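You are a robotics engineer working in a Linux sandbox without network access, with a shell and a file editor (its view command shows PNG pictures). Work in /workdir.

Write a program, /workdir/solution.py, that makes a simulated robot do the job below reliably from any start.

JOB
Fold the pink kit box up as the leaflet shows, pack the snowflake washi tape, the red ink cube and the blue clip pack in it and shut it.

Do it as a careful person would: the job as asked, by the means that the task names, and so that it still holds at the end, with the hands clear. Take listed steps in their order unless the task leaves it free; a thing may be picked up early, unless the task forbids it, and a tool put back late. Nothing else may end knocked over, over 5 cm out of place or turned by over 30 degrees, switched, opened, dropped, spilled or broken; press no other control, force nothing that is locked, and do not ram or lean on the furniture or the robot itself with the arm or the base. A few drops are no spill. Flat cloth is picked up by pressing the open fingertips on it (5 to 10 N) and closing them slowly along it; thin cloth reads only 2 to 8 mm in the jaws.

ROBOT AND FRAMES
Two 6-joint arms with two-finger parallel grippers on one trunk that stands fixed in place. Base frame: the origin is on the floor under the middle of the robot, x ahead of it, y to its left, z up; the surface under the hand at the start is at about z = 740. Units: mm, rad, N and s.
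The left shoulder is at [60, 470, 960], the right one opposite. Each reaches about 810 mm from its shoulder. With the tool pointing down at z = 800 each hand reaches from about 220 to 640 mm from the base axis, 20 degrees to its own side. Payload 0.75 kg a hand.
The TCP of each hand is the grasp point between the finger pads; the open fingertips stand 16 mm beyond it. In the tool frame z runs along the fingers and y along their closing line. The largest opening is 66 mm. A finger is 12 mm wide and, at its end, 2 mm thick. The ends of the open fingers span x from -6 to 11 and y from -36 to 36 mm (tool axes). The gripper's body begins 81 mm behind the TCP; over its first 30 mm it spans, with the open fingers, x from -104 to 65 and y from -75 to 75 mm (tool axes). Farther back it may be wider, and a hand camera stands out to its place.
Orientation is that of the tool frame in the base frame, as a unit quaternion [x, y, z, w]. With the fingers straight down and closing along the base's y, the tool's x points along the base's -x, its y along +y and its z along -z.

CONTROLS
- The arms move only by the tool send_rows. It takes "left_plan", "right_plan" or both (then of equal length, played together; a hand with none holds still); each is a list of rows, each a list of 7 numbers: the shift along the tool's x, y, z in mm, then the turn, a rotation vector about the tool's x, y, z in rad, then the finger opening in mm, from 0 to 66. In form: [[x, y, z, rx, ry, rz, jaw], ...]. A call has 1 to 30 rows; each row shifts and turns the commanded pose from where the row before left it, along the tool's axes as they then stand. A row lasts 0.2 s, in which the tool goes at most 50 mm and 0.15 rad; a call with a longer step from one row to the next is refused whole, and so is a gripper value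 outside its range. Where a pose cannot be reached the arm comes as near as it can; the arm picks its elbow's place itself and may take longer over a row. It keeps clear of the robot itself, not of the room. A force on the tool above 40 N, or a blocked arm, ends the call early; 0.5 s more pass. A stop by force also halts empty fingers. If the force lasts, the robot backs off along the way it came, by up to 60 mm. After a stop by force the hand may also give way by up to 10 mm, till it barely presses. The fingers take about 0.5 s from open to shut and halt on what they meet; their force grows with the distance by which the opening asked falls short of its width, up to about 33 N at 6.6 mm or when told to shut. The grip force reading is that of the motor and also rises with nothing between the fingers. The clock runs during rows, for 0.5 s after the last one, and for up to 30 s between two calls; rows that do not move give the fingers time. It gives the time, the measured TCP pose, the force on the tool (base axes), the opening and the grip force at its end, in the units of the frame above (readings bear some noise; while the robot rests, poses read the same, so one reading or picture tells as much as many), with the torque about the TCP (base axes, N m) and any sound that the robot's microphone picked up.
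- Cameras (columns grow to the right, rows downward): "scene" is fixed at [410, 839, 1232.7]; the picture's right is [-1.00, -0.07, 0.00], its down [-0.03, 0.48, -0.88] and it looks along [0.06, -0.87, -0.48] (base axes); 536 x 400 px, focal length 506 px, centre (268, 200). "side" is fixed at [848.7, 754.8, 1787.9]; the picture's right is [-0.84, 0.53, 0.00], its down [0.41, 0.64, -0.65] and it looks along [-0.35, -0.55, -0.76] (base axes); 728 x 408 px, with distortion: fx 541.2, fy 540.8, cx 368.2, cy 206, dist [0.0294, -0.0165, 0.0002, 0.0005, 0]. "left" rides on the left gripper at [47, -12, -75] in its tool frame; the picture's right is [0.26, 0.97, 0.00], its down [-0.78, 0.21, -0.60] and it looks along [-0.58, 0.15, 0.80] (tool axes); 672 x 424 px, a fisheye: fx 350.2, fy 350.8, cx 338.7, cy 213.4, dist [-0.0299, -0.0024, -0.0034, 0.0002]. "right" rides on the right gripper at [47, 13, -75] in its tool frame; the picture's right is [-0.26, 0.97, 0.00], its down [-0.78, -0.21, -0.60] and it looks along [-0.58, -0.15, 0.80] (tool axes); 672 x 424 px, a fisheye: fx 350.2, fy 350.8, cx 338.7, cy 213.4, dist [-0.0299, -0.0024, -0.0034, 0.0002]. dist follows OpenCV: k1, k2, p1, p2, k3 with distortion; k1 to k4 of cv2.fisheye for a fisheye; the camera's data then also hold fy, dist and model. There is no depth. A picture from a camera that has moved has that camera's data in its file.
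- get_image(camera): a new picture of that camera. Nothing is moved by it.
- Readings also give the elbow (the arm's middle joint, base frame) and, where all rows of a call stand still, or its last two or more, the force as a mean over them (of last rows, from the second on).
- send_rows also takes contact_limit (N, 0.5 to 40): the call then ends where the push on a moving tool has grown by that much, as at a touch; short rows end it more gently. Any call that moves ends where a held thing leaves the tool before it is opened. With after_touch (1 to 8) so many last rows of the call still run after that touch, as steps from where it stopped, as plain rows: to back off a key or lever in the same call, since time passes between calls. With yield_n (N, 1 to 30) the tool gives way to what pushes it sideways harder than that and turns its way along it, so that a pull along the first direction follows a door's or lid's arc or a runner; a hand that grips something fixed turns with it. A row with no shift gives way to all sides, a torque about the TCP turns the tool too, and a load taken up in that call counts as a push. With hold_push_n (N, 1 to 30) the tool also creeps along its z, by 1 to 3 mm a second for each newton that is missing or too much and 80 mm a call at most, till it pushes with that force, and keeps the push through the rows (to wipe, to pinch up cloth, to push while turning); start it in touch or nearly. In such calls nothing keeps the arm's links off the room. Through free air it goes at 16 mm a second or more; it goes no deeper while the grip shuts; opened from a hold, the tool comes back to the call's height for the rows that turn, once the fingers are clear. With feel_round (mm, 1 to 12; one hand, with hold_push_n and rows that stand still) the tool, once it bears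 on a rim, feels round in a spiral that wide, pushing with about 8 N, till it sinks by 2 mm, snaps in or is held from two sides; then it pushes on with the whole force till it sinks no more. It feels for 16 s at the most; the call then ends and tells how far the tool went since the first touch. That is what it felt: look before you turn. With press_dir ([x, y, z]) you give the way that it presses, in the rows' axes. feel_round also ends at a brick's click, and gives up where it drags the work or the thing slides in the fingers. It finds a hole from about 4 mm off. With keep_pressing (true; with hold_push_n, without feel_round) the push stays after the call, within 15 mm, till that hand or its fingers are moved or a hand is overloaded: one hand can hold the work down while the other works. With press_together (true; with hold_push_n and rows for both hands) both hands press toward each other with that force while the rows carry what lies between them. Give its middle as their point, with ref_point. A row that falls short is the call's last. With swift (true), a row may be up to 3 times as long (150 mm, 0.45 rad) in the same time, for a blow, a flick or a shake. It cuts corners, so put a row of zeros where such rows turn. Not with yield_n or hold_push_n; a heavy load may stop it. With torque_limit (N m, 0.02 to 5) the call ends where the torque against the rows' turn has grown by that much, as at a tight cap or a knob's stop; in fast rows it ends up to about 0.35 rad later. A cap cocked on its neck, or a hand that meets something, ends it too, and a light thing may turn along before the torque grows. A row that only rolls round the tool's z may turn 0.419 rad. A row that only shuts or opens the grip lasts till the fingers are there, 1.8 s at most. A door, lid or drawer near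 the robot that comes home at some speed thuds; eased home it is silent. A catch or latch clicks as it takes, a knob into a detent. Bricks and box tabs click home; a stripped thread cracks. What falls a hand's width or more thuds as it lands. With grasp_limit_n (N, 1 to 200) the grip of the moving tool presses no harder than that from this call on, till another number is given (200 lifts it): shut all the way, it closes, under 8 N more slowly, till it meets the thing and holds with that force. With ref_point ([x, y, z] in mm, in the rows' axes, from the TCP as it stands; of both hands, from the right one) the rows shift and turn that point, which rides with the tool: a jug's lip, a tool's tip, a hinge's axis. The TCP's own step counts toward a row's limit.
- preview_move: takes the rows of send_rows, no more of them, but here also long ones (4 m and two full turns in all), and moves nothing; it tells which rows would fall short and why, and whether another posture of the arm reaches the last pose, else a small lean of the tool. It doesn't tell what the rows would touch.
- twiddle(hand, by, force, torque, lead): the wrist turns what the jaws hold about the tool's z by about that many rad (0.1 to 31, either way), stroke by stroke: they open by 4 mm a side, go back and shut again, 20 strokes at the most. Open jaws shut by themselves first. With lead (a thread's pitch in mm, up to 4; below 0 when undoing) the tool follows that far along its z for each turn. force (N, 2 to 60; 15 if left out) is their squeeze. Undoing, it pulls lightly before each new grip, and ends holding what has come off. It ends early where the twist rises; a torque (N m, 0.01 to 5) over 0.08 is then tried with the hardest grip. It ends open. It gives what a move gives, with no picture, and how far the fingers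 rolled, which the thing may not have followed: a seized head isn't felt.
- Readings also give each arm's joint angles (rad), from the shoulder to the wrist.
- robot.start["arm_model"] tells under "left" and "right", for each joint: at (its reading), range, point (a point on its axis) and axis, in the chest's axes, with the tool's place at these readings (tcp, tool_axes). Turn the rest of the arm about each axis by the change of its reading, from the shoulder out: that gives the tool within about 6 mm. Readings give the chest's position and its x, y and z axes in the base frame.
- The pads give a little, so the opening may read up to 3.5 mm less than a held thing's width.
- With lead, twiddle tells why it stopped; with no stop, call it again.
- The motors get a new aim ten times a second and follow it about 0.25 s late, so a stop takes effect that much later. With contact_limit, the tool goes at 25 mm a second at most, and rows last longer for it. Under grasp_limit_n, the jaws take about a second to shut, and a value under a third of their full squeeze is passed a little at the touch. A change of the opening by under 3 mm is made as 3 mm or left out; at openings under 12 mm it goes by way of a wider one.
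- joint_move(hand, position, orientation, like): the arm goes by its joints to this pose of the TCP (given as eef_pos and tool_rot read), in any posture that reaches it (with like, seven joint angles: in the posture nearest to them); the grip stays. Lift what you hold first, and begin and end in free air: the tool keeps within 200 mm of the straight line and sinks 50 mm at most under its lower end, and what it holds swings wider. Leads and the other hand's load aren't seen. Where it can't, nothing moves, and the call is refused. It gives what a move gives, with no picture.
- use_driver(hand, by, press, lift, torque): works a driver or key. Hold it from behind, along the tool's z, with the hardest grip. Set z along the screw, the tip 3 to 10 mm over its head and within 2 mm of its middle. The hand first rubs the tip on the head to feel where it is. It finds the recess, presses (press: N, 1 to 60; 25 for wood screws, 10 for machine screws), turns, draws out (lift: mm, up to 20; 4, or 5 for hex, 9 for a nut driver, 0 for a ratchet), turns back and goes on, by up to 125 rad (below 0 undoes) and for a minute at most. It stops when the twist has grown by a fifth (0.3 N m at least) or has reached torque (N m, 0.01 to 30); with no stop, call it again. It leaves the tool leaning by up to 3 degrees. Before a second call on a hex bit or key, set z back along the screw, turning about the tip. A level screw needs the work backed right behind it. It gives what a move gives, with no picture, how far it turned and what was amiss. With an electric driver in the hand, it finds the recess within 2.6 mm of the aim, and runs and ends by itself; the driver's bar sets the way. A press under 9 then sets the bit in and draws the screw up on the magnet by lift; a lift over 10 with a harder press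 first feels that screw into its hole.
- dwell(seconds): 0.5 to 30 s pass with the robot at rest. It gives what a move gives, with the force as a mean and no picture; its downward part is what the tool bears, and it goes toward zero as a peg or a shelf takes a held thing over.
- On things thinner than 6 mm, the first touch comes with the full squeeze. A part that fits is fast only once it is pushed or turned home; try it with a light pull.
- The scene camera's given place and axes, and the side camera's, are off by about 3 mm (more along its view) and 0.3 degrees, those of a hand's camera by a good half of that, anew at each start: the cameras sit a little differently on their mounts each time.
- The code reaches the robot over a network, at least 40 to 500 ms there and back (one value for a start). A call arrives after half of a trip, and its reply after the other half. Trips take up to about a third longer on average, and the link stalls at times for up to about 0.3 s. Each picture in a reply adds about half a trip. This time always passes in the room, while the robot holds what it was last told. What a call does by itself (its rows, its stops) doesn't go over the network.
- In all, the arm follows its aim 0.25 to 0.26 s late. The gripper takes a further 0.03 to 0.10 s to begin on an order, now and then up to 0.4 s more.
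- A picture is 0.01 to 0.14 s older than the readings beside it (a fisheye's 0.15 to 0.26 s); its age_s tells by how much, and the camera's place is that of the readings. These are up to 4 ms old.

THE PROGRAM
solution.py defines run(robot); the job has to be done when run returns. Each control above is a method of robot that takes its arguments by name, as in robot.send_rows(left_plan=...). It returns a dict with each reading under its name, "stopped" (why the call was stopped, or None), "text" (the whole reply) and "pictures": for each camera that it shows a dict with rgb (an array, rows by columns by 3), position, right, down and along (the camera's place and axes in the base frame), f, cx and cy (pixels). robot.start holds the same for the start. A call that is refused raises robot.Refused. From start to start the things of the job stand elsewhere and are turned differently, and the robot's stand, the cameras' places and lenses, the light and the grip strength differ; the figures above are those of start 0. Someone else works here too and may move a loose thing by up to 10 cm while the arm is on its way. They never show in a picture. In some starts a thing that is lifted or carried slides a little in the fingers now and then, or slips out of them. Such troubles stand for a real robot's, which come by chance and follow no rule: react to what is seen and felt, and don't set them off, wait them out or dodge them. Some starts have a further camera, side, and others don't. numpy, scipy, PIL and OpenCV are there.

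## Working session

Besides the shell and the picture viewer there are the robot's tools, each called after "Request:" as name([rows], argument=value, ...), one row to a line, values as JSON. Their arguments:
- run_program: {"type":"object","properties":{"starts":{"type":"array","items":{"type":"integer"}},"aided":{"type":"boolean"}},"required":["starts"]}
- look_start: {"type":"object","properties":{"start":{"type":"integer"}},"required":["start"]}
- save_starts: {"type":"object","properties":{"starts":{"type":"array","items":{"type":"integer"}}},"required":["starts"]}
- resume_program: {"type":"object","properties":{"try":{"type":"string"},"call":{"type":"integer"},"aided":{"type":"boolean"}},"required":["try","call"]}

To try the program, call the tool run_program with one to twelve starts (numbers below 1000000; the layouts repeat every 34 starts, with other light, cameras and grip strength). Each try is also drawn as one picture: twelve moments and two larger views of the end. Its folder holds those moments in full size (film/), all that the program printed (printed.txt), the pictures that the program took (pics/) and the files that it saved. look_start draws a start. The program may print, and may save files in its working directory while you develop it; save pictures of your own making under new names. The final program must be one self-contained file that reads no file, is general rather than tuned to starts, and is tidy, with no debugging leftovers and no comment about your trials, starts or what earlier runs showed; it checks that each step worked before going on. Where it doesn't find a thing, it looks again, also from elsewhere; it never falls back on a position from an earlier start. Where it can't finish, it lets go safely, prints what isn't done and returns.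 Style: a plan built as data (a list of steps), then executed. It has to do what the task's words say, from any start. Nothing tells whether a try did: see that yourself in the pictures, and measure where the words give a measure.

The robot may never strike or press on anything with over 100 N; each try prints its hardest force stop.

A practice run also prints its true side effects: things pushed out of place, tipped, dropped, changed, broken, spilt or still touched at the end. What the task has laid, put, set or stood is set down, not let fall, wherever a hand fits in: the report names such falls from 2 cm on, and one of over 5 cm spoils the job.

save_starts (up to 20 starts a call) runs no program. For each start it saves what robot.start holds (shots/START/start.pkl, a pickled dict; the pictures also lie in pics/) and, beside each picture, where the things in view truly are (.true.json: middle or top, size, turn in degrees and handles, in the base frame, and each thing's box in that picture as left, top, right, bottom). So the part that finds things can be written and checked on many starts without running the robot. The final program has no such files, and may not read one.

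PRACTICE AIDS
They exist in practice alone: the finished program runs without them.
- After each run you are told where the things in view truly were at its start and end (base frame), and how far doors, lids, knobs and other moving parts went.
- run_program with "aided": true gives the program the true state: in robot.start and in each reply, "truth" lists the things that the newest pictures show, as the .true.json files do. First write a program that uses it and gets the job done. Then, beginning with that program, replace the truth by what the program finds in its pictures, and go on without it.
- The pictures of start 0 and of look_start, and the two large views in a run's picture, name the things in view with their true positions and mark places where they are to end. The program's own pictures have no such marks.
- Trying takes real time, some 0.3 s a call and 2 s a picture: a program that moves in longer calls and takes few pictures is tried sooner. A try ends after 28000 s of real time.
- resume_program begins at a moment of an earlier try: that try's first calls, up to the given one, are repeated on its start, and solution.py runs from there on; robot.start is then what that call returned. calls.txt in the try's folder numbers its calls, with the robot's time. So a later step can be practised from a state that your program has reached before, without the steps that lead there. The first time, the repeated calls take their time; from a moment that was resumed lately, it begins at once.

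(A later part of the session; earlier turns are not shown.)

View /workdir/v/sides0.png

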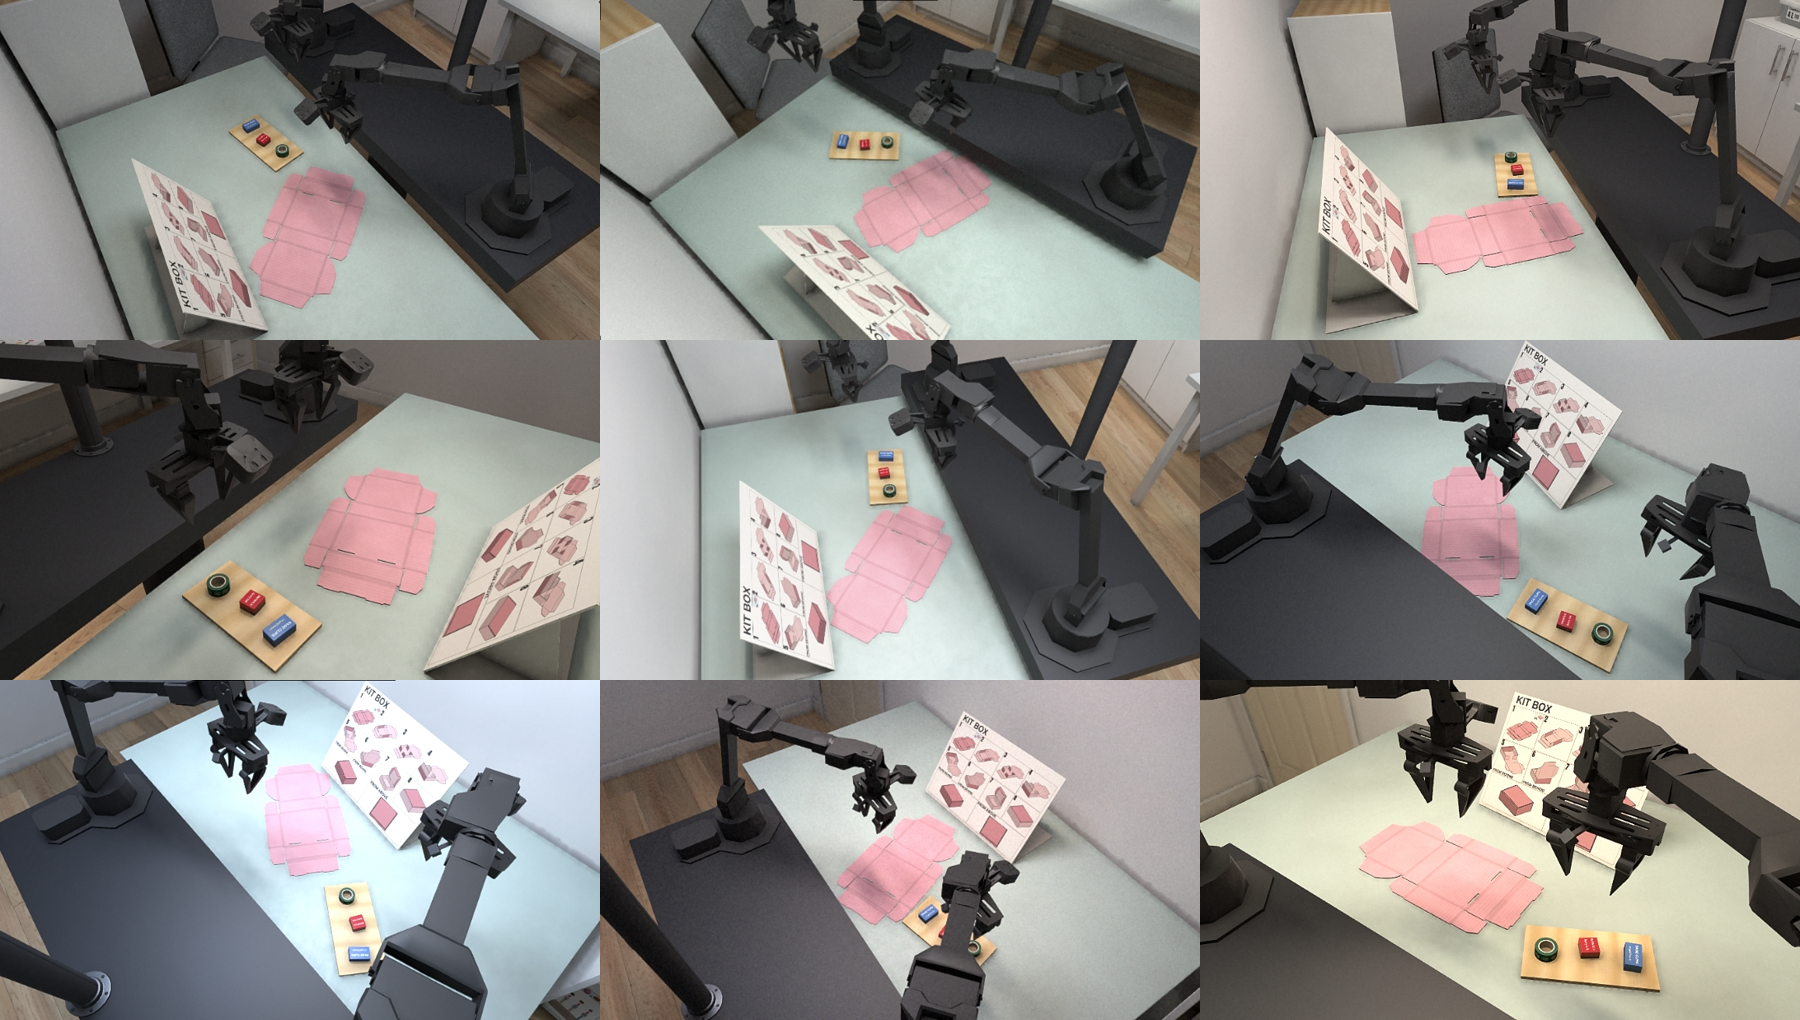

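View /workdir/v/sides1.png

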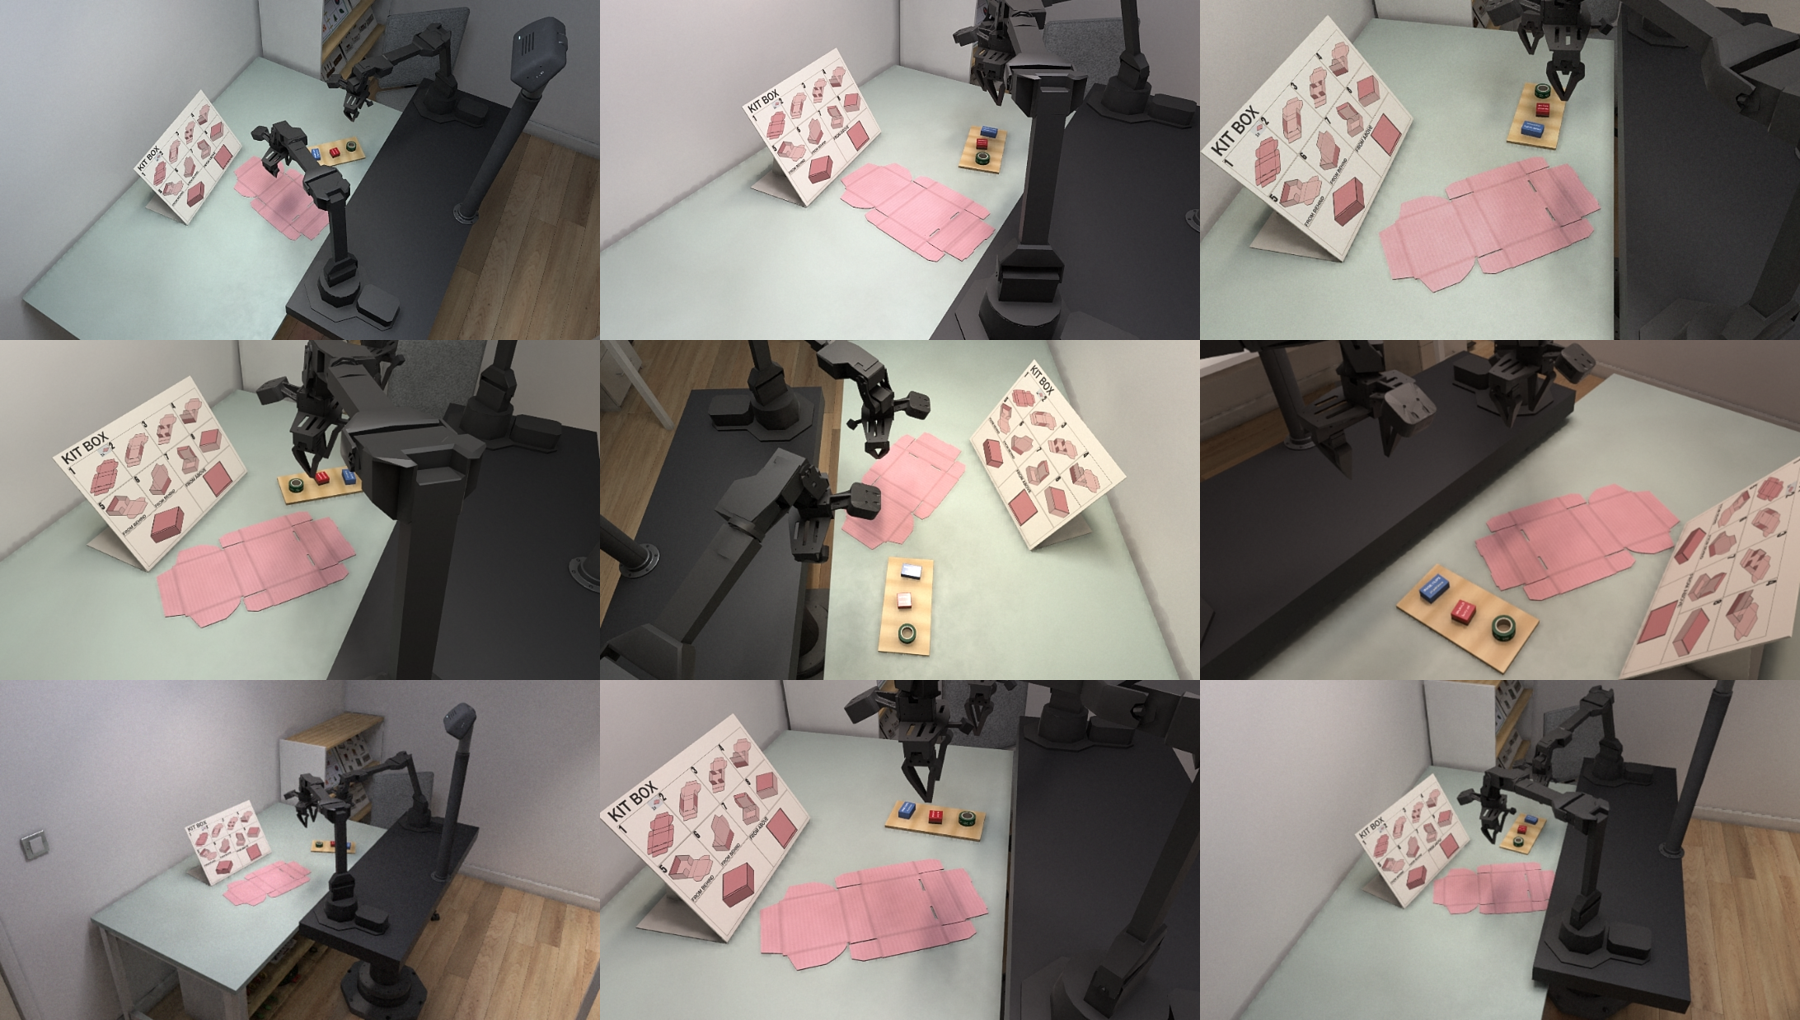

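Request:
save_starts(starts=[20,21,22,23,24,25,26,27,28,29,30,31,32,33])

```text
shots/20: start.pkl, pics/000_scene.true.json, pics/000_right.true.json, pics/000_left.true.json, pics/000_side.true.json
shots/21: start.pkl, pics/000_scene.true.json, pics/000_right.true.json, pics/000_left.true.json, pics/000_side.true.json
shots/22: start.pkl, pics/000_scene.true.json, pics/000_right.true.json, pics/000_left.true.json, pics/000_side.true.json
shots/23: start.pkl, pics/000_scene.true.json, pics/000_right.true.json, pics/000_left.true.json, pics/000_side.true.json
shots/24: start.pkl, pics/000_scene.true.json, pics/000_right.true.json, pics/000_left.true.json, pics/000_side.true.json
shots/25: start.pkl, pics/000_scene.true.json, pics/000_right.true.json, pics/000_left.true.json, pics/000_side.true.json
shots/26: start.pkl, pics/000_scene.true.json, pics/000_right.true.json, pics/000_left.true.json, pics/000_side.true.json
shots/27: start.pkl, pics/000_scene.true.json, pics/000_right.true.json, pics/000_left.true.json, pics/000_side.true.json
shots/28: start.pkl, pics/000_scene.true.json, pics/000_right.true.json, pics/000_left.true.json, pics/000_side.true.json
shots/29: start.pkl, pics/000_scene.true.json, pics/000_right.true.json, pics/000_left.true.json, pics/000_side.true.json
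shots/30: start.pkl, pics/000_scene.true.json, pics/000_right.true.json, pics/000_left.true.json, pics/000_side.true.json
shots/31: start.pkl, pics/000_scene.true.json, pics/000_right.true.json, pics/000_left.true.json, pics/000_side.true.json
shots/32: start.pkl, pics/000_scene.true.json, pics/000_right.true.json, pics/000_left.true.json, pics/000_side.true.json
shots/33: start.pkl, pics/000_scene.true.json, pics/000_right.true.json, pics/000_left.true.json, pics/000_side.true.json
```

```bash
cd /workdir; cat > solution.py <<'E'
import numpy as np, time
from scipy.spatial.transform import Rotation as Rot

def rows_to(p0,R0,p1,R1,jaw,step=30,turn=0.12):
    rv=(R0.inv()*R1).as_rotvec()
    n=int(max(1,np.ceil(np.linalg.norm(p1-p0)/step),np.ceil(np.linalg.norm(rv)/turn)))
    rows=[];R=R0
    for i in range(n):
        rows.append(list(R.inv().apply((p1-p0)/n))+list(rv/n)+[jaw])
        R=R*Rot.from_rotvec(rv/n)
    return rows

def run(robot):
    s=robot.start
    print(s['truth'] if 'truth' in s else None)
    p=np.array(s['left_eef_pos']);R=Rot.from_quat(s['left_tool_rot'])
    down=Rot.from_quat([0,1,0,0])
    for tp,tilt in [([520,180,960],0.35),([580,180,900],0.4),([580,260,900],0.4),([580,100,900],0.4),([430,146,900],-0.5),([430,146,780],0)]:
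        R1=Rot.from_euler('y',-tilt)*down
        r=robot.send_rows(left_plan=rows_to(p,R,np.array(tp,float),R1,66)+[[0,0,0,0,0,0,66]]*2)
        print(tp,r['text'],list(r['pictures']))
        p=np.array(tp,float);R=R1
        r=robot.get_image(camera='left')
        print(r['text'],r.keys())
E
```

```text
(no output)
```

Request:
run_program(starts=[0], aided=true)

```text
start 0: the program ran to its end; ended at 17 s after 12 calls; force stops 0; side effects: none; picture: runs/003_start0/film.png
truly, at the start (base frame, mm): pink kit box middle [431.0, 146.0, 741.0], turned -51.0 degrees; snowflake washi tape middle [393.0, -103.0, 757.0], turned 31.0 degrees; pink kit box inside top [432.0, 147.0, 743.0], turned -51.0 degrees; red ink cube middle [421.0, -177.0, 757.0], turned -161.0 degrees; blue clip pack middle [424.0, -256.0, 757.0], turned -175.0 degrees; pink kit box front wall middle [360.0, 89.0, 741.0], turned to -0.0 degrees (shut 90.0, open 0.0); pink kit box wall top middle [339.0, 73.0, 741.0], turned to -0.0 degrees (shut 90.0, open 0.0); pink kit box inner wall middle [318.0, 56.0, 741.0], turned to 0.0 degrees (shut 90.0, open 0.0); pink kit box left front ear middle [296.0, 166.0, 741.0], turned to -0.0 degrees (shut 90.0, open 0.0); pink kit box left side middle [368.0, 224.0, 741.0], turned to -0.0 degrees (shut 90.0, open 0.0); pink kit box right front ear middle [421.0, 10.0, 741.0], turned to -0.0 degrees (shut 90.0, open 0.0); pink kit box right side middle [493.0, 67.0, 741.0], turned to -0.0 degrees (shut 90.0, open 0.0); pink kit box back wall middle [501.0, 202.0, 741.0], turned to -0.0 degrees (shut 90.0, open 0.0); pink kit box left back ear middle [439.0, 280.0, 741.0], turned to 0.0 degrees (shut 90.0, open 0.0); goods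 board middle [413.0, -179.0, 744.0], turned -169.0 degrees; pink kit box right back ear middle [563.0, 123.0, 741.0], turned to 0.0 degrees (shut 90.0, open 0.0)
truly, at the end (base frame, mm): pink kit box middle [431.0, 146.0, 741.0], turned -51.0 degrees; snowflake washi tape middle [393.0, -103.0, 757.0], turned 31.0 degrees; pink kit box inside top [432.0, 147.0, 743.0], turned -51.0 degrees; red ink cube middle [421.0, -177.0, 757.0], turned -161.0 degrees; blue clip pack middle [424.0, -256.0, 757.0], turned -175.0 degrees; pink kit box back wall middle [501.0, 202.0, 741.0], turned to -0.0 degrees (shut 90.0, open 0.0); pink kit box front wall middle [360.0, 89.0, 741.0], turned to -0.0 degrees (shut 90.0, open 0.0); pink kit box left side middle [368.0, 224.0, 741.0], turned to -0.0 degrees (shut 90.0, open 0.0); pink kit box right side middle [493.0, 67.0, 741.0], turned to -0.0 degrees (shut 90.0, open 0.0); pink kit box wall top middle [339.0, 73.0, 741.0], turned to -0.0 degrees (shut 90.0, open 0.0); pink kit box left back ear middle [439.0, 280.0, 741.0], turned to 0.0 degrees (shut 90.0, open 0.0); pink kit box right back ear middle [563.0, 123.0, 741.0], turned to 0.0 degrees (shut 90.0, open 0.0); pink kit box left front ear middle [296.0, 166.0, 741.0], turned to -0.0 degrees (shut 90.0, open 0.0); pink kit box right front ear middle [421.0, 10.0, 741.0], turned to -0.0 degrees (shut 90.0, open 0.0); pink kit box inner wall middle [318.0, 56.0, 741.0], turned to 0.0 degrees (shut 90.0, open 0.0); pink kit box lid middle [568.0, 255.0, 741.0], turned to -0.0 degrees (shut 90.0, open 0.0)
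truly, parts that move: pink kit box front wall turns from 90 (shut) to 0 (open) degrees: -0 at the start, -0 to -0 on the way, -0 at the end; pink kit box wall top turns from 90 (shut) to 0 (open) degrees: -0 at the start, -0 to -0 on the way, -0 at the end; pink kit box inner wall turns from 90 (shut) to 0 (open) degrees: 0 at the start, 0 to 0 on the way, 0 at the end; pink kit box left front ear turns from 90 (shut) to 0 (open) degrees: -0 at the start, -0 to -0 on the way, -0 at the end; pink kit box left side turns from 90 (shut) to 0 (open) degrees: -0 at the start, -0 to -0 on the way, -0 at the end; pink kit box right front ear turns from 90 (shut) to 0 (open) degrees: -0 at the start, -0 to -0 on the way, -0 at the end; pink kit box right side turns from 90 (shut) to 0 (open) degrees: -0 at the start, -0 to -0 on the way, -0 at the end; pink kit box back wall turns from 90 (shut) to 0 (open) degrees: -0 at the start, -0 to -0 on the way, -0 at the end
0.737]
left_elbow: [272.9, 292.1, 1087.9]
right_eef_pos: [313.0, -165.1, 1055.6]
right_tool_rot: [-0.002, 1.0, -0.007, -0.004]
right_wrist_force: [0.1, 0.4, 0.2]
right_mean force: [0.65, 0.79, 0.38]
right_wrist_torque: [-0.02, 0.01, -0.05]
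right_opening: 66.1
right_finger_force: 0.1
right_joint angles: [0.88, 0.136, 0.0, 1.414, -0.002, 1.609, 0.876]
right_elbow: [124.0, -393.0, 1249.1]
left joints allow a turn about the tool's z of: [3.665, -2.269]
chest position: [0.0, 0.1, 959.8]
chest axes: [[1.0, 0.0, 0.0], [0.0, 1.0, 0.0], [0.0, 0.0, 1.0]] []
taken dict_keys(['stopped', 'text', 'taken', 'truth', 'pictures'])
[430, 146, 900] t: 13.5
left_eef_pos: [426.5, 143.0, 890.5]
left_tool_rot: [0.001, 0.967, 0.005, -0.253]
left_wrist_force: [5.5, -4.2, -1.1]
left_mean force: [4.97, -3.68, -0.78]
left_wrist_torque: [0.01, -0.11, 0.02]
left_opening: 66.1
left_finger_force: 0.0
left_joint angles: [0.616, 0.895, 0.0, 0.796, 0.291, 1.873, 0.641]
left_elbow: [280.9, 313.1, 1100.9]
right_eef_pos: [313.0, -165.1, 1055.6]
right_tool_rot: [-0.002, 1.0, -0.007, -0.004]
right_wrist_force: [0.0, 1.1, 0.5]
right_mean force: [0.66, 0.64, 0.24]
right_wrist_torque: [-0.02, 0.01, -0.01]
right_opening: 66.1
right_finger_force: 0.1
right_joint angles: [0.88, 0.136, 0.0, 1.414, -0.002, 1.609, 0.876]
right_elbow: [124.0, -393.0, 1249.1]
left joints allow a turn about the tool's z of: [3.665, -2.269]
chest position: [0.0, 0.1, 959.8]
chest axes: [[1.0, 0.0, 0.0], [0.0, 1.0, 0.0], [0.0, 0.0, 1.0]] []
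taken dict_keys(['stopped', 'text', 'taken', 'truth', 'pictures'])
[430, 146, 780] t: 16.3
left_eef_pos: [429.8, 145.5, 773.1]
left_tool_rot: [0.0, 1.0, 0.003, -0.009]
left_wrist_force: [3.2, -2.3, -1.3]
left_mean force: [2.75, -2.46, -1.69]
left_wrist_torque: [-0.04, 0.06, -0.01]
left_opening: 66.1
left_finger_force: 0.1
left_joint angles: [0.717, 0.742, 0.0, 1.422, 0.009, 0.993, 0.712]
left_elbow: [245.8, 308.0, 1141.1]
right_eef_pos: [312.9, -165.1, 1055.6]
right_tool_rot: [-0.002, 1.0, -0.007, -0.004]
right_wrist_force: [0.5, 0.6, 0.8]
right_mean force: [0.34, 0.37, 0.32]
right_wrist_torque: [-0.01, 0.05, -0.01]
right_opening: 66.1
right_finger_force: 0.0
right_joint angles: [0.88, 0.136, 0.0, 1.414, -0.002, 1.609, 0.876]
right_elbow: [124.0, -393.0, 1249.1]
left joints allow a turn about the tool's z of: [3.665, -2.269]
chest position: [0.0, 0.1, 959.8]
chest axes: [[1.0, 0.0, 0.0], [0.0, 1.0, 0.0], [0.0, 0.0, 1.0]] []
taken dict_keys(['stopped', 'text', 'taken', 'truth', 'pictures'])
```

```bash
cd /workdir; ls -R runs | head -70; cat runs/003_start0/calls.txt | cut -c1-200; head -c 9000 runs/003_start0/printed.txt | grep -v right_ | tail -n +2 | head -40
```

```text
runs:
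003_start0

runs/003_start0:
calls.txt
film
film.png
pics
printed.txt
solution.py

runs/003_start0/film:
00_0s.png
01_0s.png
02_5s.png
03_5s.png
04_5s.png
05_10s.png
06_10s.png
07_16s.png
08_16s.png
09_16s.png
10_17s.png
11_17s.png

runs/003_start0/pics:
000_left.json
000_left.png
000_right.json
000_right.png
000_scene.json
000_scene.png
000_side.json
000_side.png
002_left.json
002_left.png
004_left.json
004_left.png
007_left.json
007_left.png
009_left.json
009_left.png
012_left.json
012_left.png
015_left.json
015_left.png
1 2.5 s send_rows
2 2.9 s get_image
3 4.9 s send_rows
4 5.2 s get_image
5 7.2 s send_rows
6 7.5 s get_image
7 10.2 s send_rows
8 10.5 s get_image
9 13.5 s send_rows
10 13.9 s get_image
11 16.3 s send_rows
12 16.7 s get_image
[520, 180, 960] t: 2.5
left_eef_pos: [516.7, 179.0, 961.1]
left_tool_rot: [-0.001, 0.986, -0.004, 0.168]
left_wrist_force: [-3.1, 2.8, -0.5]
left_mean force: [-2.98, 2.22, -0.4]
left_wrist_torque: [0.02, 0.04, 0.02]
left_opening: 66.1
left_finger_force: 0.1
left_joint angles: [0.639, 0.475, 0.0, 1.262, -0.213, 1.134, 0.705]
left_elbow: [213.1, 357.0, 1198.9]
left joints allow a turn about the tool's z of: [3.665, -2.269]
chest position: [0.0, 0.1, 959.8]
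chest axes: [[1.0, 0.0, 0.0], [0.0, 1.0, 0.0], [0.0, 0.0, 1.0]] []
taken dict_keys(['stopped', 'text', 'taken', 'truth', 'pictures'])
[580, 180, 900] t: 4.9
left_eef_pos: [574.5, 175.3, 901.2]
left_tool_rot: [0.0, 0.981, -0.007, 0.193]
left_wrist_force: [-4.1, 2.3, 0.4]
left_mean force: [-3.62, 2.07, -0.04]
left_wrist_torque: [-0.02, 0.06, 0.0]
left_opening: 66.1
left_finger_force: 0.1
left_joint angles: [0.588, 0.682, 0.0, 1.122, -0.237, 1.016, 0.681]
left_elbow: [256.0, 339.9, 1155.0]
left joints allow a turn about the tool's z of: [3.665, -2.269]
chest position: [0.0, 0.1, 959.8]
chest axes: [[1.0, 0.0, 0.0], [0.0, 1.0, 0.0], [0.0, 0.0, 1.0]] []
taken dict_keys(['stopped', 'text', 'taken', 'truth', 'pictures'])
[580, 260, 900] t: 7.2
left_eef_pos: [577.4, 258.0, 888.0]
left_tool_rot: [-0.002, 0.983, -0.002, 0.185]
left_wrist_force: [2.2, -1.5, -1.0]
left_mean force: [2.99, -1.92, -1.3]
left_wrist_torque: [-0.08, -0.01, 0.02]
left_opening: 66.1
left_finger_force: 0.1
left_joint angles: [0.443, 0.569, 0.0, 1.365, -0.201, 0.878, 0.55]
left_elbow: [251.2, 378.9, 1181.1]
left joints allow a turn about the tool's z of: [3.491, -2.443]
chest position: [0.0, 0.1, 959.8]
```

```bash
cd /workdir; python3 -c "
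from PIL import Image
import glob
fs=sorted(glob.glob('runs/003_start0/pics/*left.png'))[1:]
W=Image.new('RGB',(672*2,424*3))
for i,f in enumerate(fs): W.paste(Image.open(f),((i%2)*672,(i//2)*424))
W.save('v/a.png')
"; head -1 runs/003_start0/printed.txt | head -c 600
```

```text
[{'name': 'pink kit box', 'centre': [431.0, 146.0, 741.0], 'size': [153.0, 133.0, 3.0], 'yaw': -51.0, 'tilt': 0, 'foot_top_z': [740.0, 743.0]}, {'name': 'snowflake washi tape', 'centre': [393.0, -103.0, 757.0], 'size': [42.0, 42.0, 19.0], 'yaw': 31.0, 'tilt': 0, 'foot_top_z': [748.0, 767.0]}, {'name': 'pink kit box inside', 'top': [432.0, 147.0, 743.0], 'size': [126.0, 96.0], 'yaw': -51.0}, {'name': 'red ink cube', 'centre': [421.0, -177.0, 757.0], 'size': [34.0, 34.0, 19.0], 'yaw': -161.0, 'tilt': 0, 'foot_top_z': [748.0, 767.0]}, {'name': 'blue clip pack', 'centre': [424.0, -256.0, 757.0], '
```

View /workdir/v/a.png

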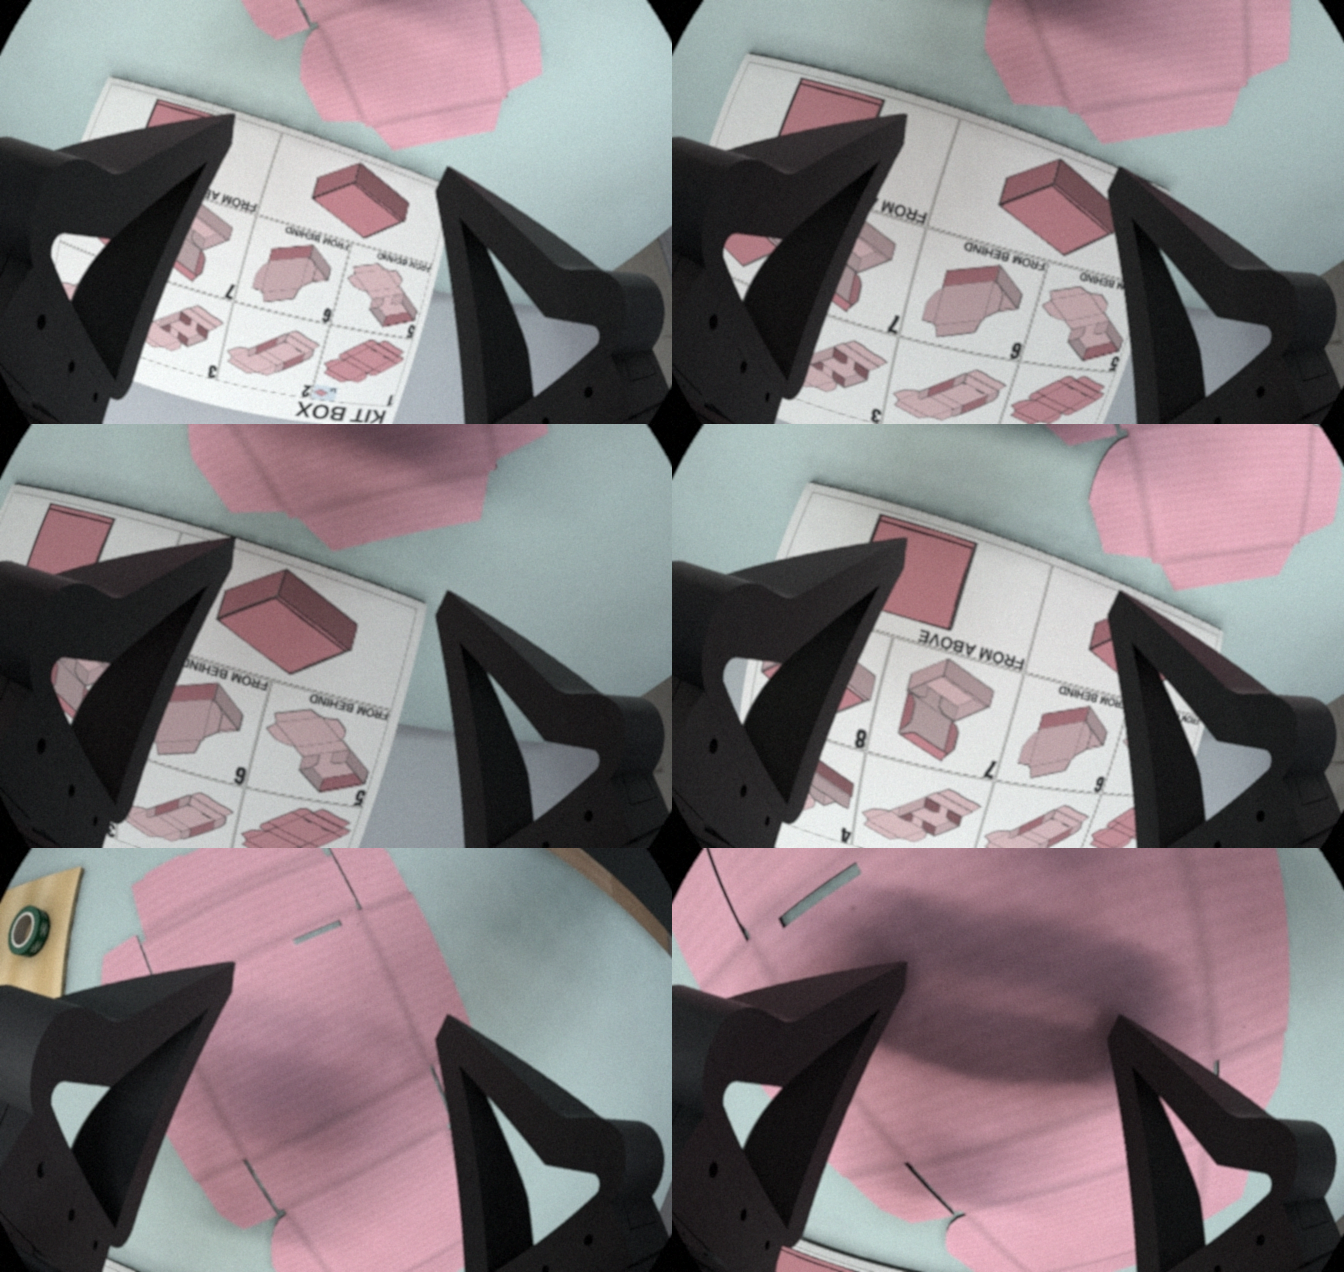

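```bash
cd /workdir; cat > cam.py <<'E'
import numpy as np, cv2, json
from PIL import Image
def load(f):
    c=json.load(open(f.replace('.png','.json')))
    c['rgb']=np.array(Image.open(f).convert('RGB'))
    for k in ('position','right','down','along'): c[k]=np.array(c[k],float)
    return c
def project(c,P):
    P=np.asarray(P,float); d=P-c['position']
    x=d@c['right'];y=d@c['down'];z=d@c['along']
    fy=c.get('fy',c['f'])
    if c.get('model')=='fisheye':
        r=np.hypot(x,y)+1e-9; th=np.arctan2(r,z); k=c['dist']; t2=th*th
        td=th*(1+k[0]*t2+k[1]*t2**2+k[2]*t2**3+k[3]*t2**4)
        a=x/r*td;b=y/r*td
    else:
        a=x/z;b=y/z
        if 'dist' in c:
            k1,k2,p1,p2,k3=c['dist'];r2=a*a+b*b;s=1+k1*r2+k2*r2**2+k3*r2**3
            a,b=a*s+2*p1*a*b+p2*(r2+2*a*a),b*s+p1*(r2+2*b*b)+2*p2*a*b
    return np.stack([c['f']*a+c['cx'],fy*b+c['cy']],-1)
def ray(c,uv):
    uv=np.asarray(uv,float)
    a=(uv[...,0]-c['cx'])/c['f'];b=(uv[...,1]-c['cy'])/c.get('fy',c['f'])
    if c.get('model')=='fisheye':
        td=np.hypot(a,b)+1e-9;th=td.copy();k=c['dist']
        for _ in range(12):
            t2=th*th;th=td/(1+k[0]*t2+k[1]*t2**2+k[2]*t2**3+k[3]*t2**4)
        x=a/td*np.sin(th);y=b/td*np.sin(th);z=np.cos(th)
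    else:
        x,y=a,b
        if 'dist' in c:
            k1,k2,p1,p2,k3=c['dist']
            for _ in range(8):
                r2=x*x+y*y;s=1+k1*r2+k2*r2**2+k3*r2**3
                x,y=(a-2*p1*x*y-p2*(r2+2*x*x))/s,(b-p1*(r2+2*y*y)-2*p2*x*y)/s
        z=np.ones_like(x)
    d=x[...,None]*c['right']+y[...,None]*c['down']+z[...,None]*c['along']
    return d/np.linalg.norm(d,axis=-1,keepdims=True)
def onplane(c,uv,z):
    d=ray(c,uv);t=(z-c['position'][2])/d[...,2]
    return c['position']+d*t[...,None]
def warp(c,o,ex,ey,w,h,res):
    gx,gy=np.meshgrid(np.arange(w)*res,np.arange(h)*res)
    P=np.asarray(o)+gx[...,None]*np.asarray(ex)+gy[...,None]*np.asarray(ey)
    uv=project(c,P).astype(np.float32)
    return cv2.remap(c['rgb'],uv[...,0],uv[...,1],cv2.INTER_CUBIC)
def tri(cs,uvs):
    A=np.zeros((3,3));b=np.zeros(3)
    for c,uv in zip(cs,uvs):
        d=ray(c,np.array([uv]))[0];M=np.eye(3)-np.outer(d,d);A+=M;b+=M@c['position']
    return np.linalg.solve(A,b)
E
python3 - <<'E'
from cam import *
a=load('shots/0/pics/000_scene.png');b=load('shots/0/pics/000_side.png')
print('top right',tri([a,b],[(79,65),(160,190)]))
print('bot right',tri([a,b],[(170,198),(256,241)]))
print('bot left',tri([a,b],[(66,345),(324,397)]))
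import glob
for s in range(20,34):
    th={}
    for f in glob.glob(f'/workdir/shots/{s}/pics/*.true.json'):
        for t in json.load(open(f))['things']: th[t['name']]=t
    print(s,[(n[:9],t.get('centre')[:2],t.get('yaw')) for n,t in th.items() if n in('pink kit box','red ink cube')])
E
```

```text
top right [ 812.57124756  -62.93489358 1004.28037857]
bot right [662.43674559 -46.60620781 745.10433137]
bot left [705.52386774 367.79664164 746.33303581]
20 [('pink kit ', [377.0, 192.0], -84.0), ('red ink c', [357.0, -116.0], 178.0)]
21 [('pink kit ', [405.0, 166.0], -86.0), ('red ink c', [394.0, -103.0], -23.0)]
22 [('pink kit ', [438.0, 266.0], -59.0), ('red ink c', [453.0, -137.0], -167.0)]
23 [('pink kit ', [341.0, 197.0], -97.0), ('red ink c', [370.0, -106.0], 166.0)]
24 [('pink kit ', [441.0, 134.0], 0.0), ('red ink c', [424.0, -191.0], -174.0)]
25 [('pink kit ', [371.0, 280.0], -90.0), ('red ink c', [366.0, -65.0], 4.0)]
26 [('pink kit ', [446.0, 233.0], 32.0), ('red ink c', [306.0, -142.0], 17.0)]
27 [('pink kit ', [465.0, 80.0], 15.0), ('red ink c', [420.0, -205.0], 105.0)]
28 [('pink kit ', [410.0, 116.0], -32.0), ('red ink c', [357.0, -161.0], -54.0)]
29 [('pink kit ', [396.0, 140.0], -16.0), ('red ink c', [400.0, -213.0], 71.0)]
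30 [('pink kit ', [436.0, 112.0], -21.0), ('red ink c', [429.0, -222.0], 177.0)]
31 [('pink kit ', [326.0, 165.0], -85.0), ('red ink c', [342.0, -148.0], -163.0)]
32 [('pink kit ', [379.0, 259.0], -106.0), ('red ink c', [399.0, -85.0], 79.0)]
33 [('pink kit ', [430.0, 293.0], -99.0), ('red ink c', [481.0, -18.0], 160.0)]
```

```bash
cd /workdir; cat > solution.py <<'E'
import numpy as np, time
from scipy.spatial.transform import Rotation as Rot

def rows_to(p0,R0,p1,R1,jaw,step=30,turn=0.12):
    rv=(R0.inv()*R1).as_rotvec()
    n=int(max(1,np.ceil(np.linalg.norm(p1-p0)/step),np.ceil(np.linalg.norm(rv)/turn)))
    rows=[];R=R0
    for i in range(n):
        rows.append(list(R.inv().apply((p1-p0)/n))+list(rv/n)+[jaw])
        R=R*Rot.from_rotvec(rv/n)
    return rows

def run(robot):
    s=robot.start
    p=np.array(s['left_eef_pos']);R=Rot.from_quat(s['left_tool_rot'])
    down=Rot.from_quat([0,1,0,0])
    br=np.array([662,-47,745.]);bl=np.array([705,368,745.]);up=np.array([150,-16,259.])
    n=np.cross(br-bl,up);n/=np.linalg.norm(n)
    if n[0]>0:n=-n
    for v,us in [(0.74,[.13,.38,.62,.87]),(0.46,[.87,.62,.38,.13]),(0.17,[.25,.75])]:
      for u in us:
        c=bl+(br-bl)*u+up*v
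        R1=Rot.from_euler('y',-0.7)*down
        tp=c+n*55+np.array([0,0,-5])
        r=robot.send_rows(left_plan=rows_to(p,R,np.array(tp,float),R1,66)+[[0,0,0,0,0,0,66]]*2)
        p=np.array(tp,float);R=R1
        r=robot.get_image(camera='left')
E
```

```text
(no output)
```

Request:
run_program(starts=[0])

```text
start 0: the program ran to its end; ended at 25 s after 20 calls; force stops 0; side effects: none; picture: runs/004_start0/film.png
truly, at the start (base frame, mm): pink kit box middle [431.0, 146.0, 741.0], turned -51.0 degrees; snowflake washi tape middle [393.0, -103.0, 757.0], turned 31.0 degrees; pink kit box inside top [432.0, 147.0, 743.0], turned -51.0 degrees; red ink cube middle [421.0, -177.0, 757.0], turned -161.0 degrees; blue clip pack middle [424.0, -256.0, 757.0], turned -175.0 degrees; pink kit box front wall middle [360.0, 89.0, 741.0], turned to -0.0 degrees (shut 90.0, open 0.0); pink kit box wall top middle [339.0, 73.0, 741.0], turned to -0.0 degrees (shut 90.0, open 0.0); pink kit box inner wall middle [318.0, 56.0, 741.0], turned to 0.0 degrees (shut 90.0, open 0.0); pink kit box left front ear middle [296.0, 166.0, 741.0], turned to -0.0 degrees (shut 90.0, open 0.0); pink kit box left side middle [368.0, 224.0, 741.0], turned to -0.0 degrees (shut 90.0, open 0.0); pink kit box right front ear middle [421.0, 10.0, 741.0], turned to -0.0 degrees (shut 90.0, open 0.0); pink kit box right side middle [493.0, 67.0, 741.0], turned to -0.0 degrees (shut 90.0, open 0.0); pink kit box back wall middle [501.0, 202.0, 741.0], turned to -0.0 degrees (shut 90.0, open 0.0); pink kit box left back ear middle [439.0, 280.0, 741.0], turned to 0.0 degrees (shut 90.0, open 0.0); goods board middle [413.0, -179.0, 744.0], turned -169.0 degrees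; pink kit box right back ear middle [563.0, 123.0, 741.0], turned to 0.0 degrees (shut 90.0, open 0.0)
truly, at the end (base frame, mm): pink kit box middle [431.0, 146.0, 741.0], turned -51.0 degrees; snowflake washi tape middle [393.0, -103.0, 757.0], turned 31.0 degrees; pink kit box inside top [432.0, 147.0, 743.0], turned -51.0 degrees; red ink cube middle [421.0, -177.0, 757.0], turned -161.0 degrees; blue clip pack middle [424.0, -256.0, 757.0], turned -175.0 degrees; pink kit box lid flap middle [631.0, 305.0, 741.0], turned to 0.0 degrees (shut 90.0, open 0.0); pink kit box lid middle [568.0, 255.0, 741.0], turned to -0.0 degrees (shut 90.0, open 0.0); pink kit box left lid wing middle [514.0, 327.0, 741.0], turned to 0.0 degrees (shut 90.0, open 0.0); pink kit box right lid wing middle [626.0, 187.0, 741.0], turned to 0.0 degrees (shut 90.0, open 0.0); pink kit box back wall middle [501.0, 202.0, 741.0], turned to -0.0 degrees (shut 90.0, open 0.0); pink kit box left back ear middle [439.0, 280.0, 741.0], turned to 0.0 degrees (shut 90.0, open 0.0); box leaflet middle [782.0, 148.0, 873.0], turned -95.0 degrees; pink kit box right back ear middle [563.0, 123.0, 741.0], turned to 0.0 degrees (shut 90.0, open 0.0); pink kit box left side middle [368.0, 224.0, 741.0], turned to -0.0 degrees (shut 90.0, open 0.0); pink kit box right side middle [493.0, 67.0, 741.0], turned to -0.0 degrees (shut 90.0, open 0.0); goods board middle [413.0, -179.0, 744.0], turned -169.0 degrees
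truly, parts that move: pink kit box front wall turns from 90 (shut) to 0 (open) degrees: -0 at the start, -0 to -0 on the way, -0 at the end; pink kit box wall top turns from 90 (shut) to 0 (open) degrees: -0 at the start, -0 to -0 on the way, -0 at the end; pink kit box inner wall turns from 90 (shut) to 0 (open) degrees: 0 at the start, 0 to 0 on the way, 0 at the end; pink kit box left front ear turns from 90 (shut) to 0 (open) degrees: -0 at the start, -0 to -0 on the way, -0 at the end; pink kit box left side turns from 90 (shut) to 0 (open) degrees: -0 at the start, -0 to -0 on the way, -0 at the end; pink kit box right front ear turns from 90 (shut) to 0 (open) degrees: -0 at the start, -0 to -0 on the way, -0 at the end; pink kit box right side turns from 90 (shut) to 0 (open) degrees: -0 at the start, -0 to -0 on the way, -0 at the end; pink kit box back wall turns from 90 (shut) to 0 (open) degrees: -0 at the start, -0 to -0 on the way, -0 at the end
```

```bash
cd /workdir; python3 - <<'E'
from cam import *
import glob
fs=sorted(glob.glob('runs/004_start0/pics/*left.png'))[1:]
W=Image.new('RGB',(400*4,400*3))
for i,f in enumerate(fs):
    im=Image.open(f).rotate(195,Image.BICUBIC,center=(338,213)).crop((215,60,465,310)).resize((400,400),Image.LANCZOS)
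    j=i if i<4 or i>=8 else 11-i
    W.paste(im,((j%4)*400,(j//4)*400))
W.save('v/a.png')
E
```

```text
(no output)
```

View /workdir/v/a.png

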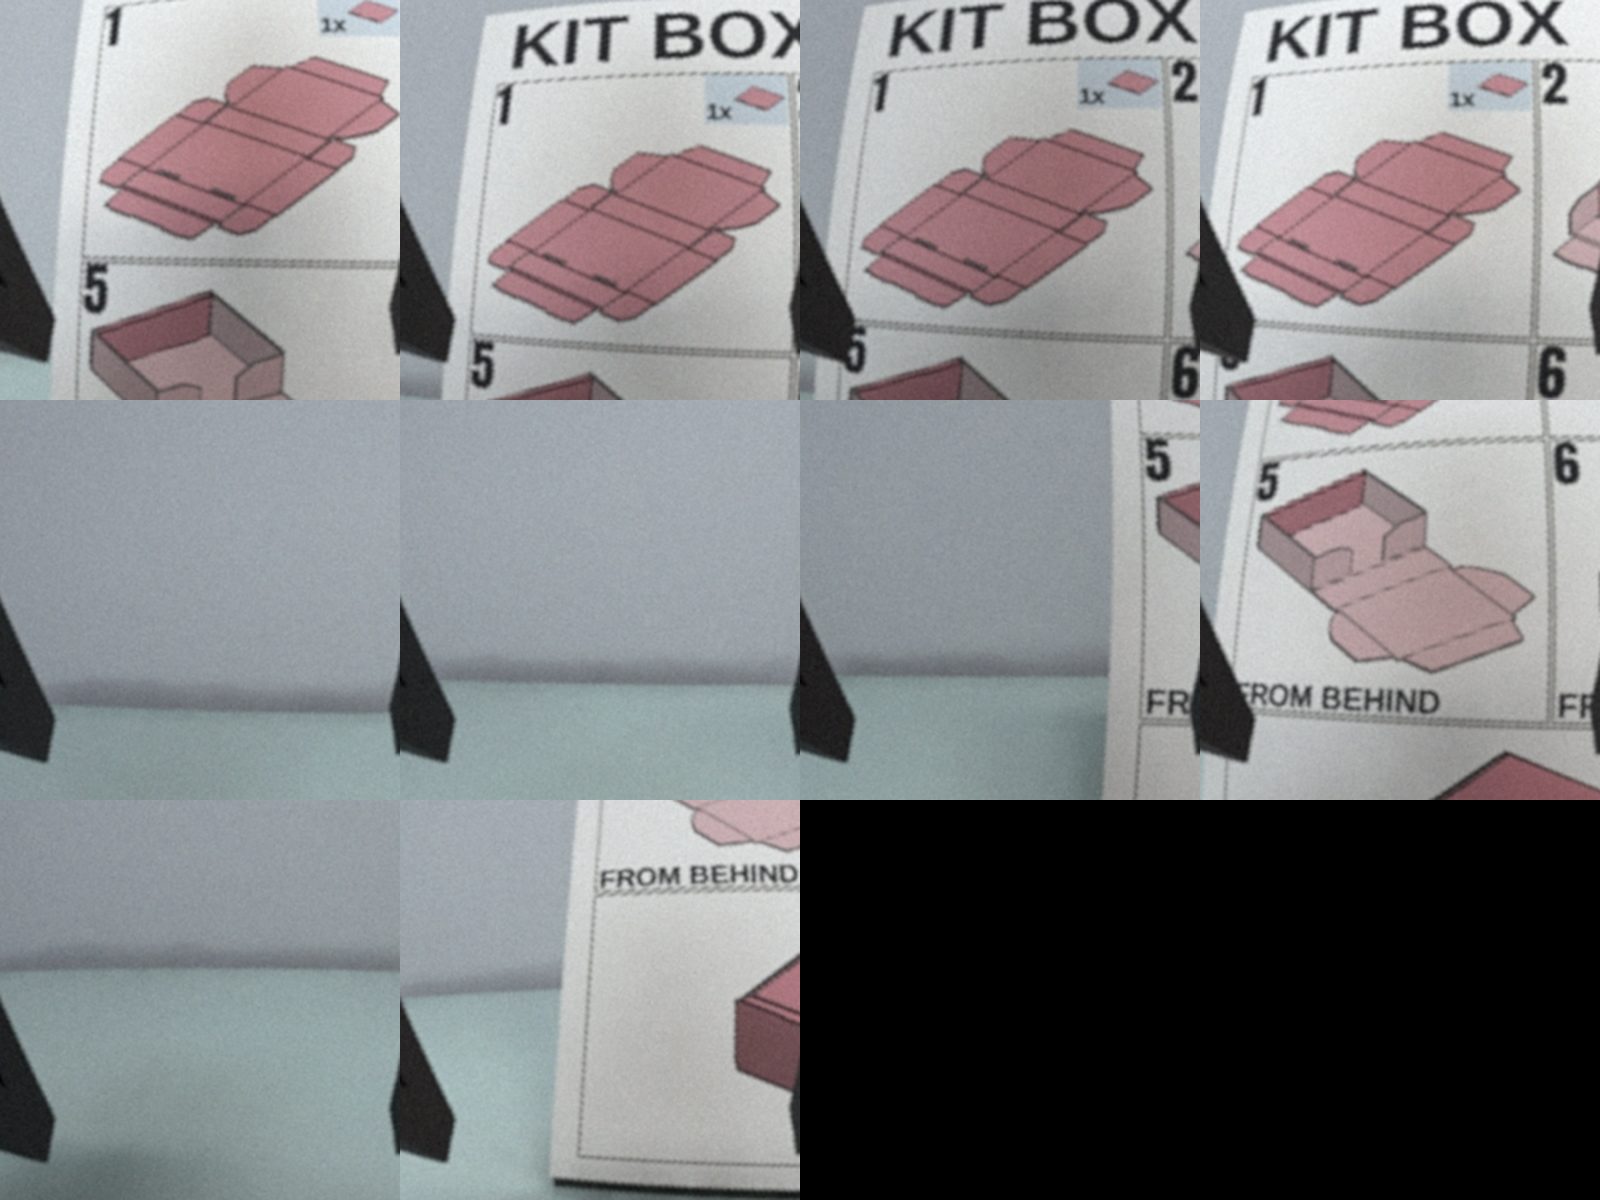

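```bash
cd /workdir; python3 - <<'E'
s=open('solution.py').read()
s=s[:s.index('    for v,us')]+'''    st=dict(s)
    for hand,cells in [('left',[(.74,.38),(.46,.38),(.17,.3)]),('right',[(.74,.62),(.74,.87),(.46,.87),(.46,.62),(.17,.75)])]:
      for v,u in cells:
        c=bl+(br-bl)*u+up*v
        R1=Rot.from_euler('z',-0.2 if hand=='left' else 0.3)*Rot.from_euler('y',-1.0)*down
        tp=c+n*(65 if hand=='left' else 75)+np.array([0,0,-25])
        p=np.array(st[hand+'_eef_pos']);R=Rot.from_quat(st[hand+'_tool_rot'])
        st=robot.send_rows(**{hand+'_plan':rows_to(p,R,np.array(tp,float),R1,66)+[[0,0,0,0,0,0,66]]*2})
        print(tp,st[hand+'_eef_pos'],st['stopped'],st['text'].split('\\n')[-3:])
        r=robot.get_image(camera=hand)
      p=np.array(st[hand+'_eef_pos']);R=Rot.from_quat(st[hand+'_tool_rot'])
      st=robot.send_rows(**{hand+'_plan':rows_to(p,R,np.array([400,400 if hand=='left' else -400,1000.]),down,66)})
'''
open('solution.py','w').write(s)
E
```

```text
(no output)
```

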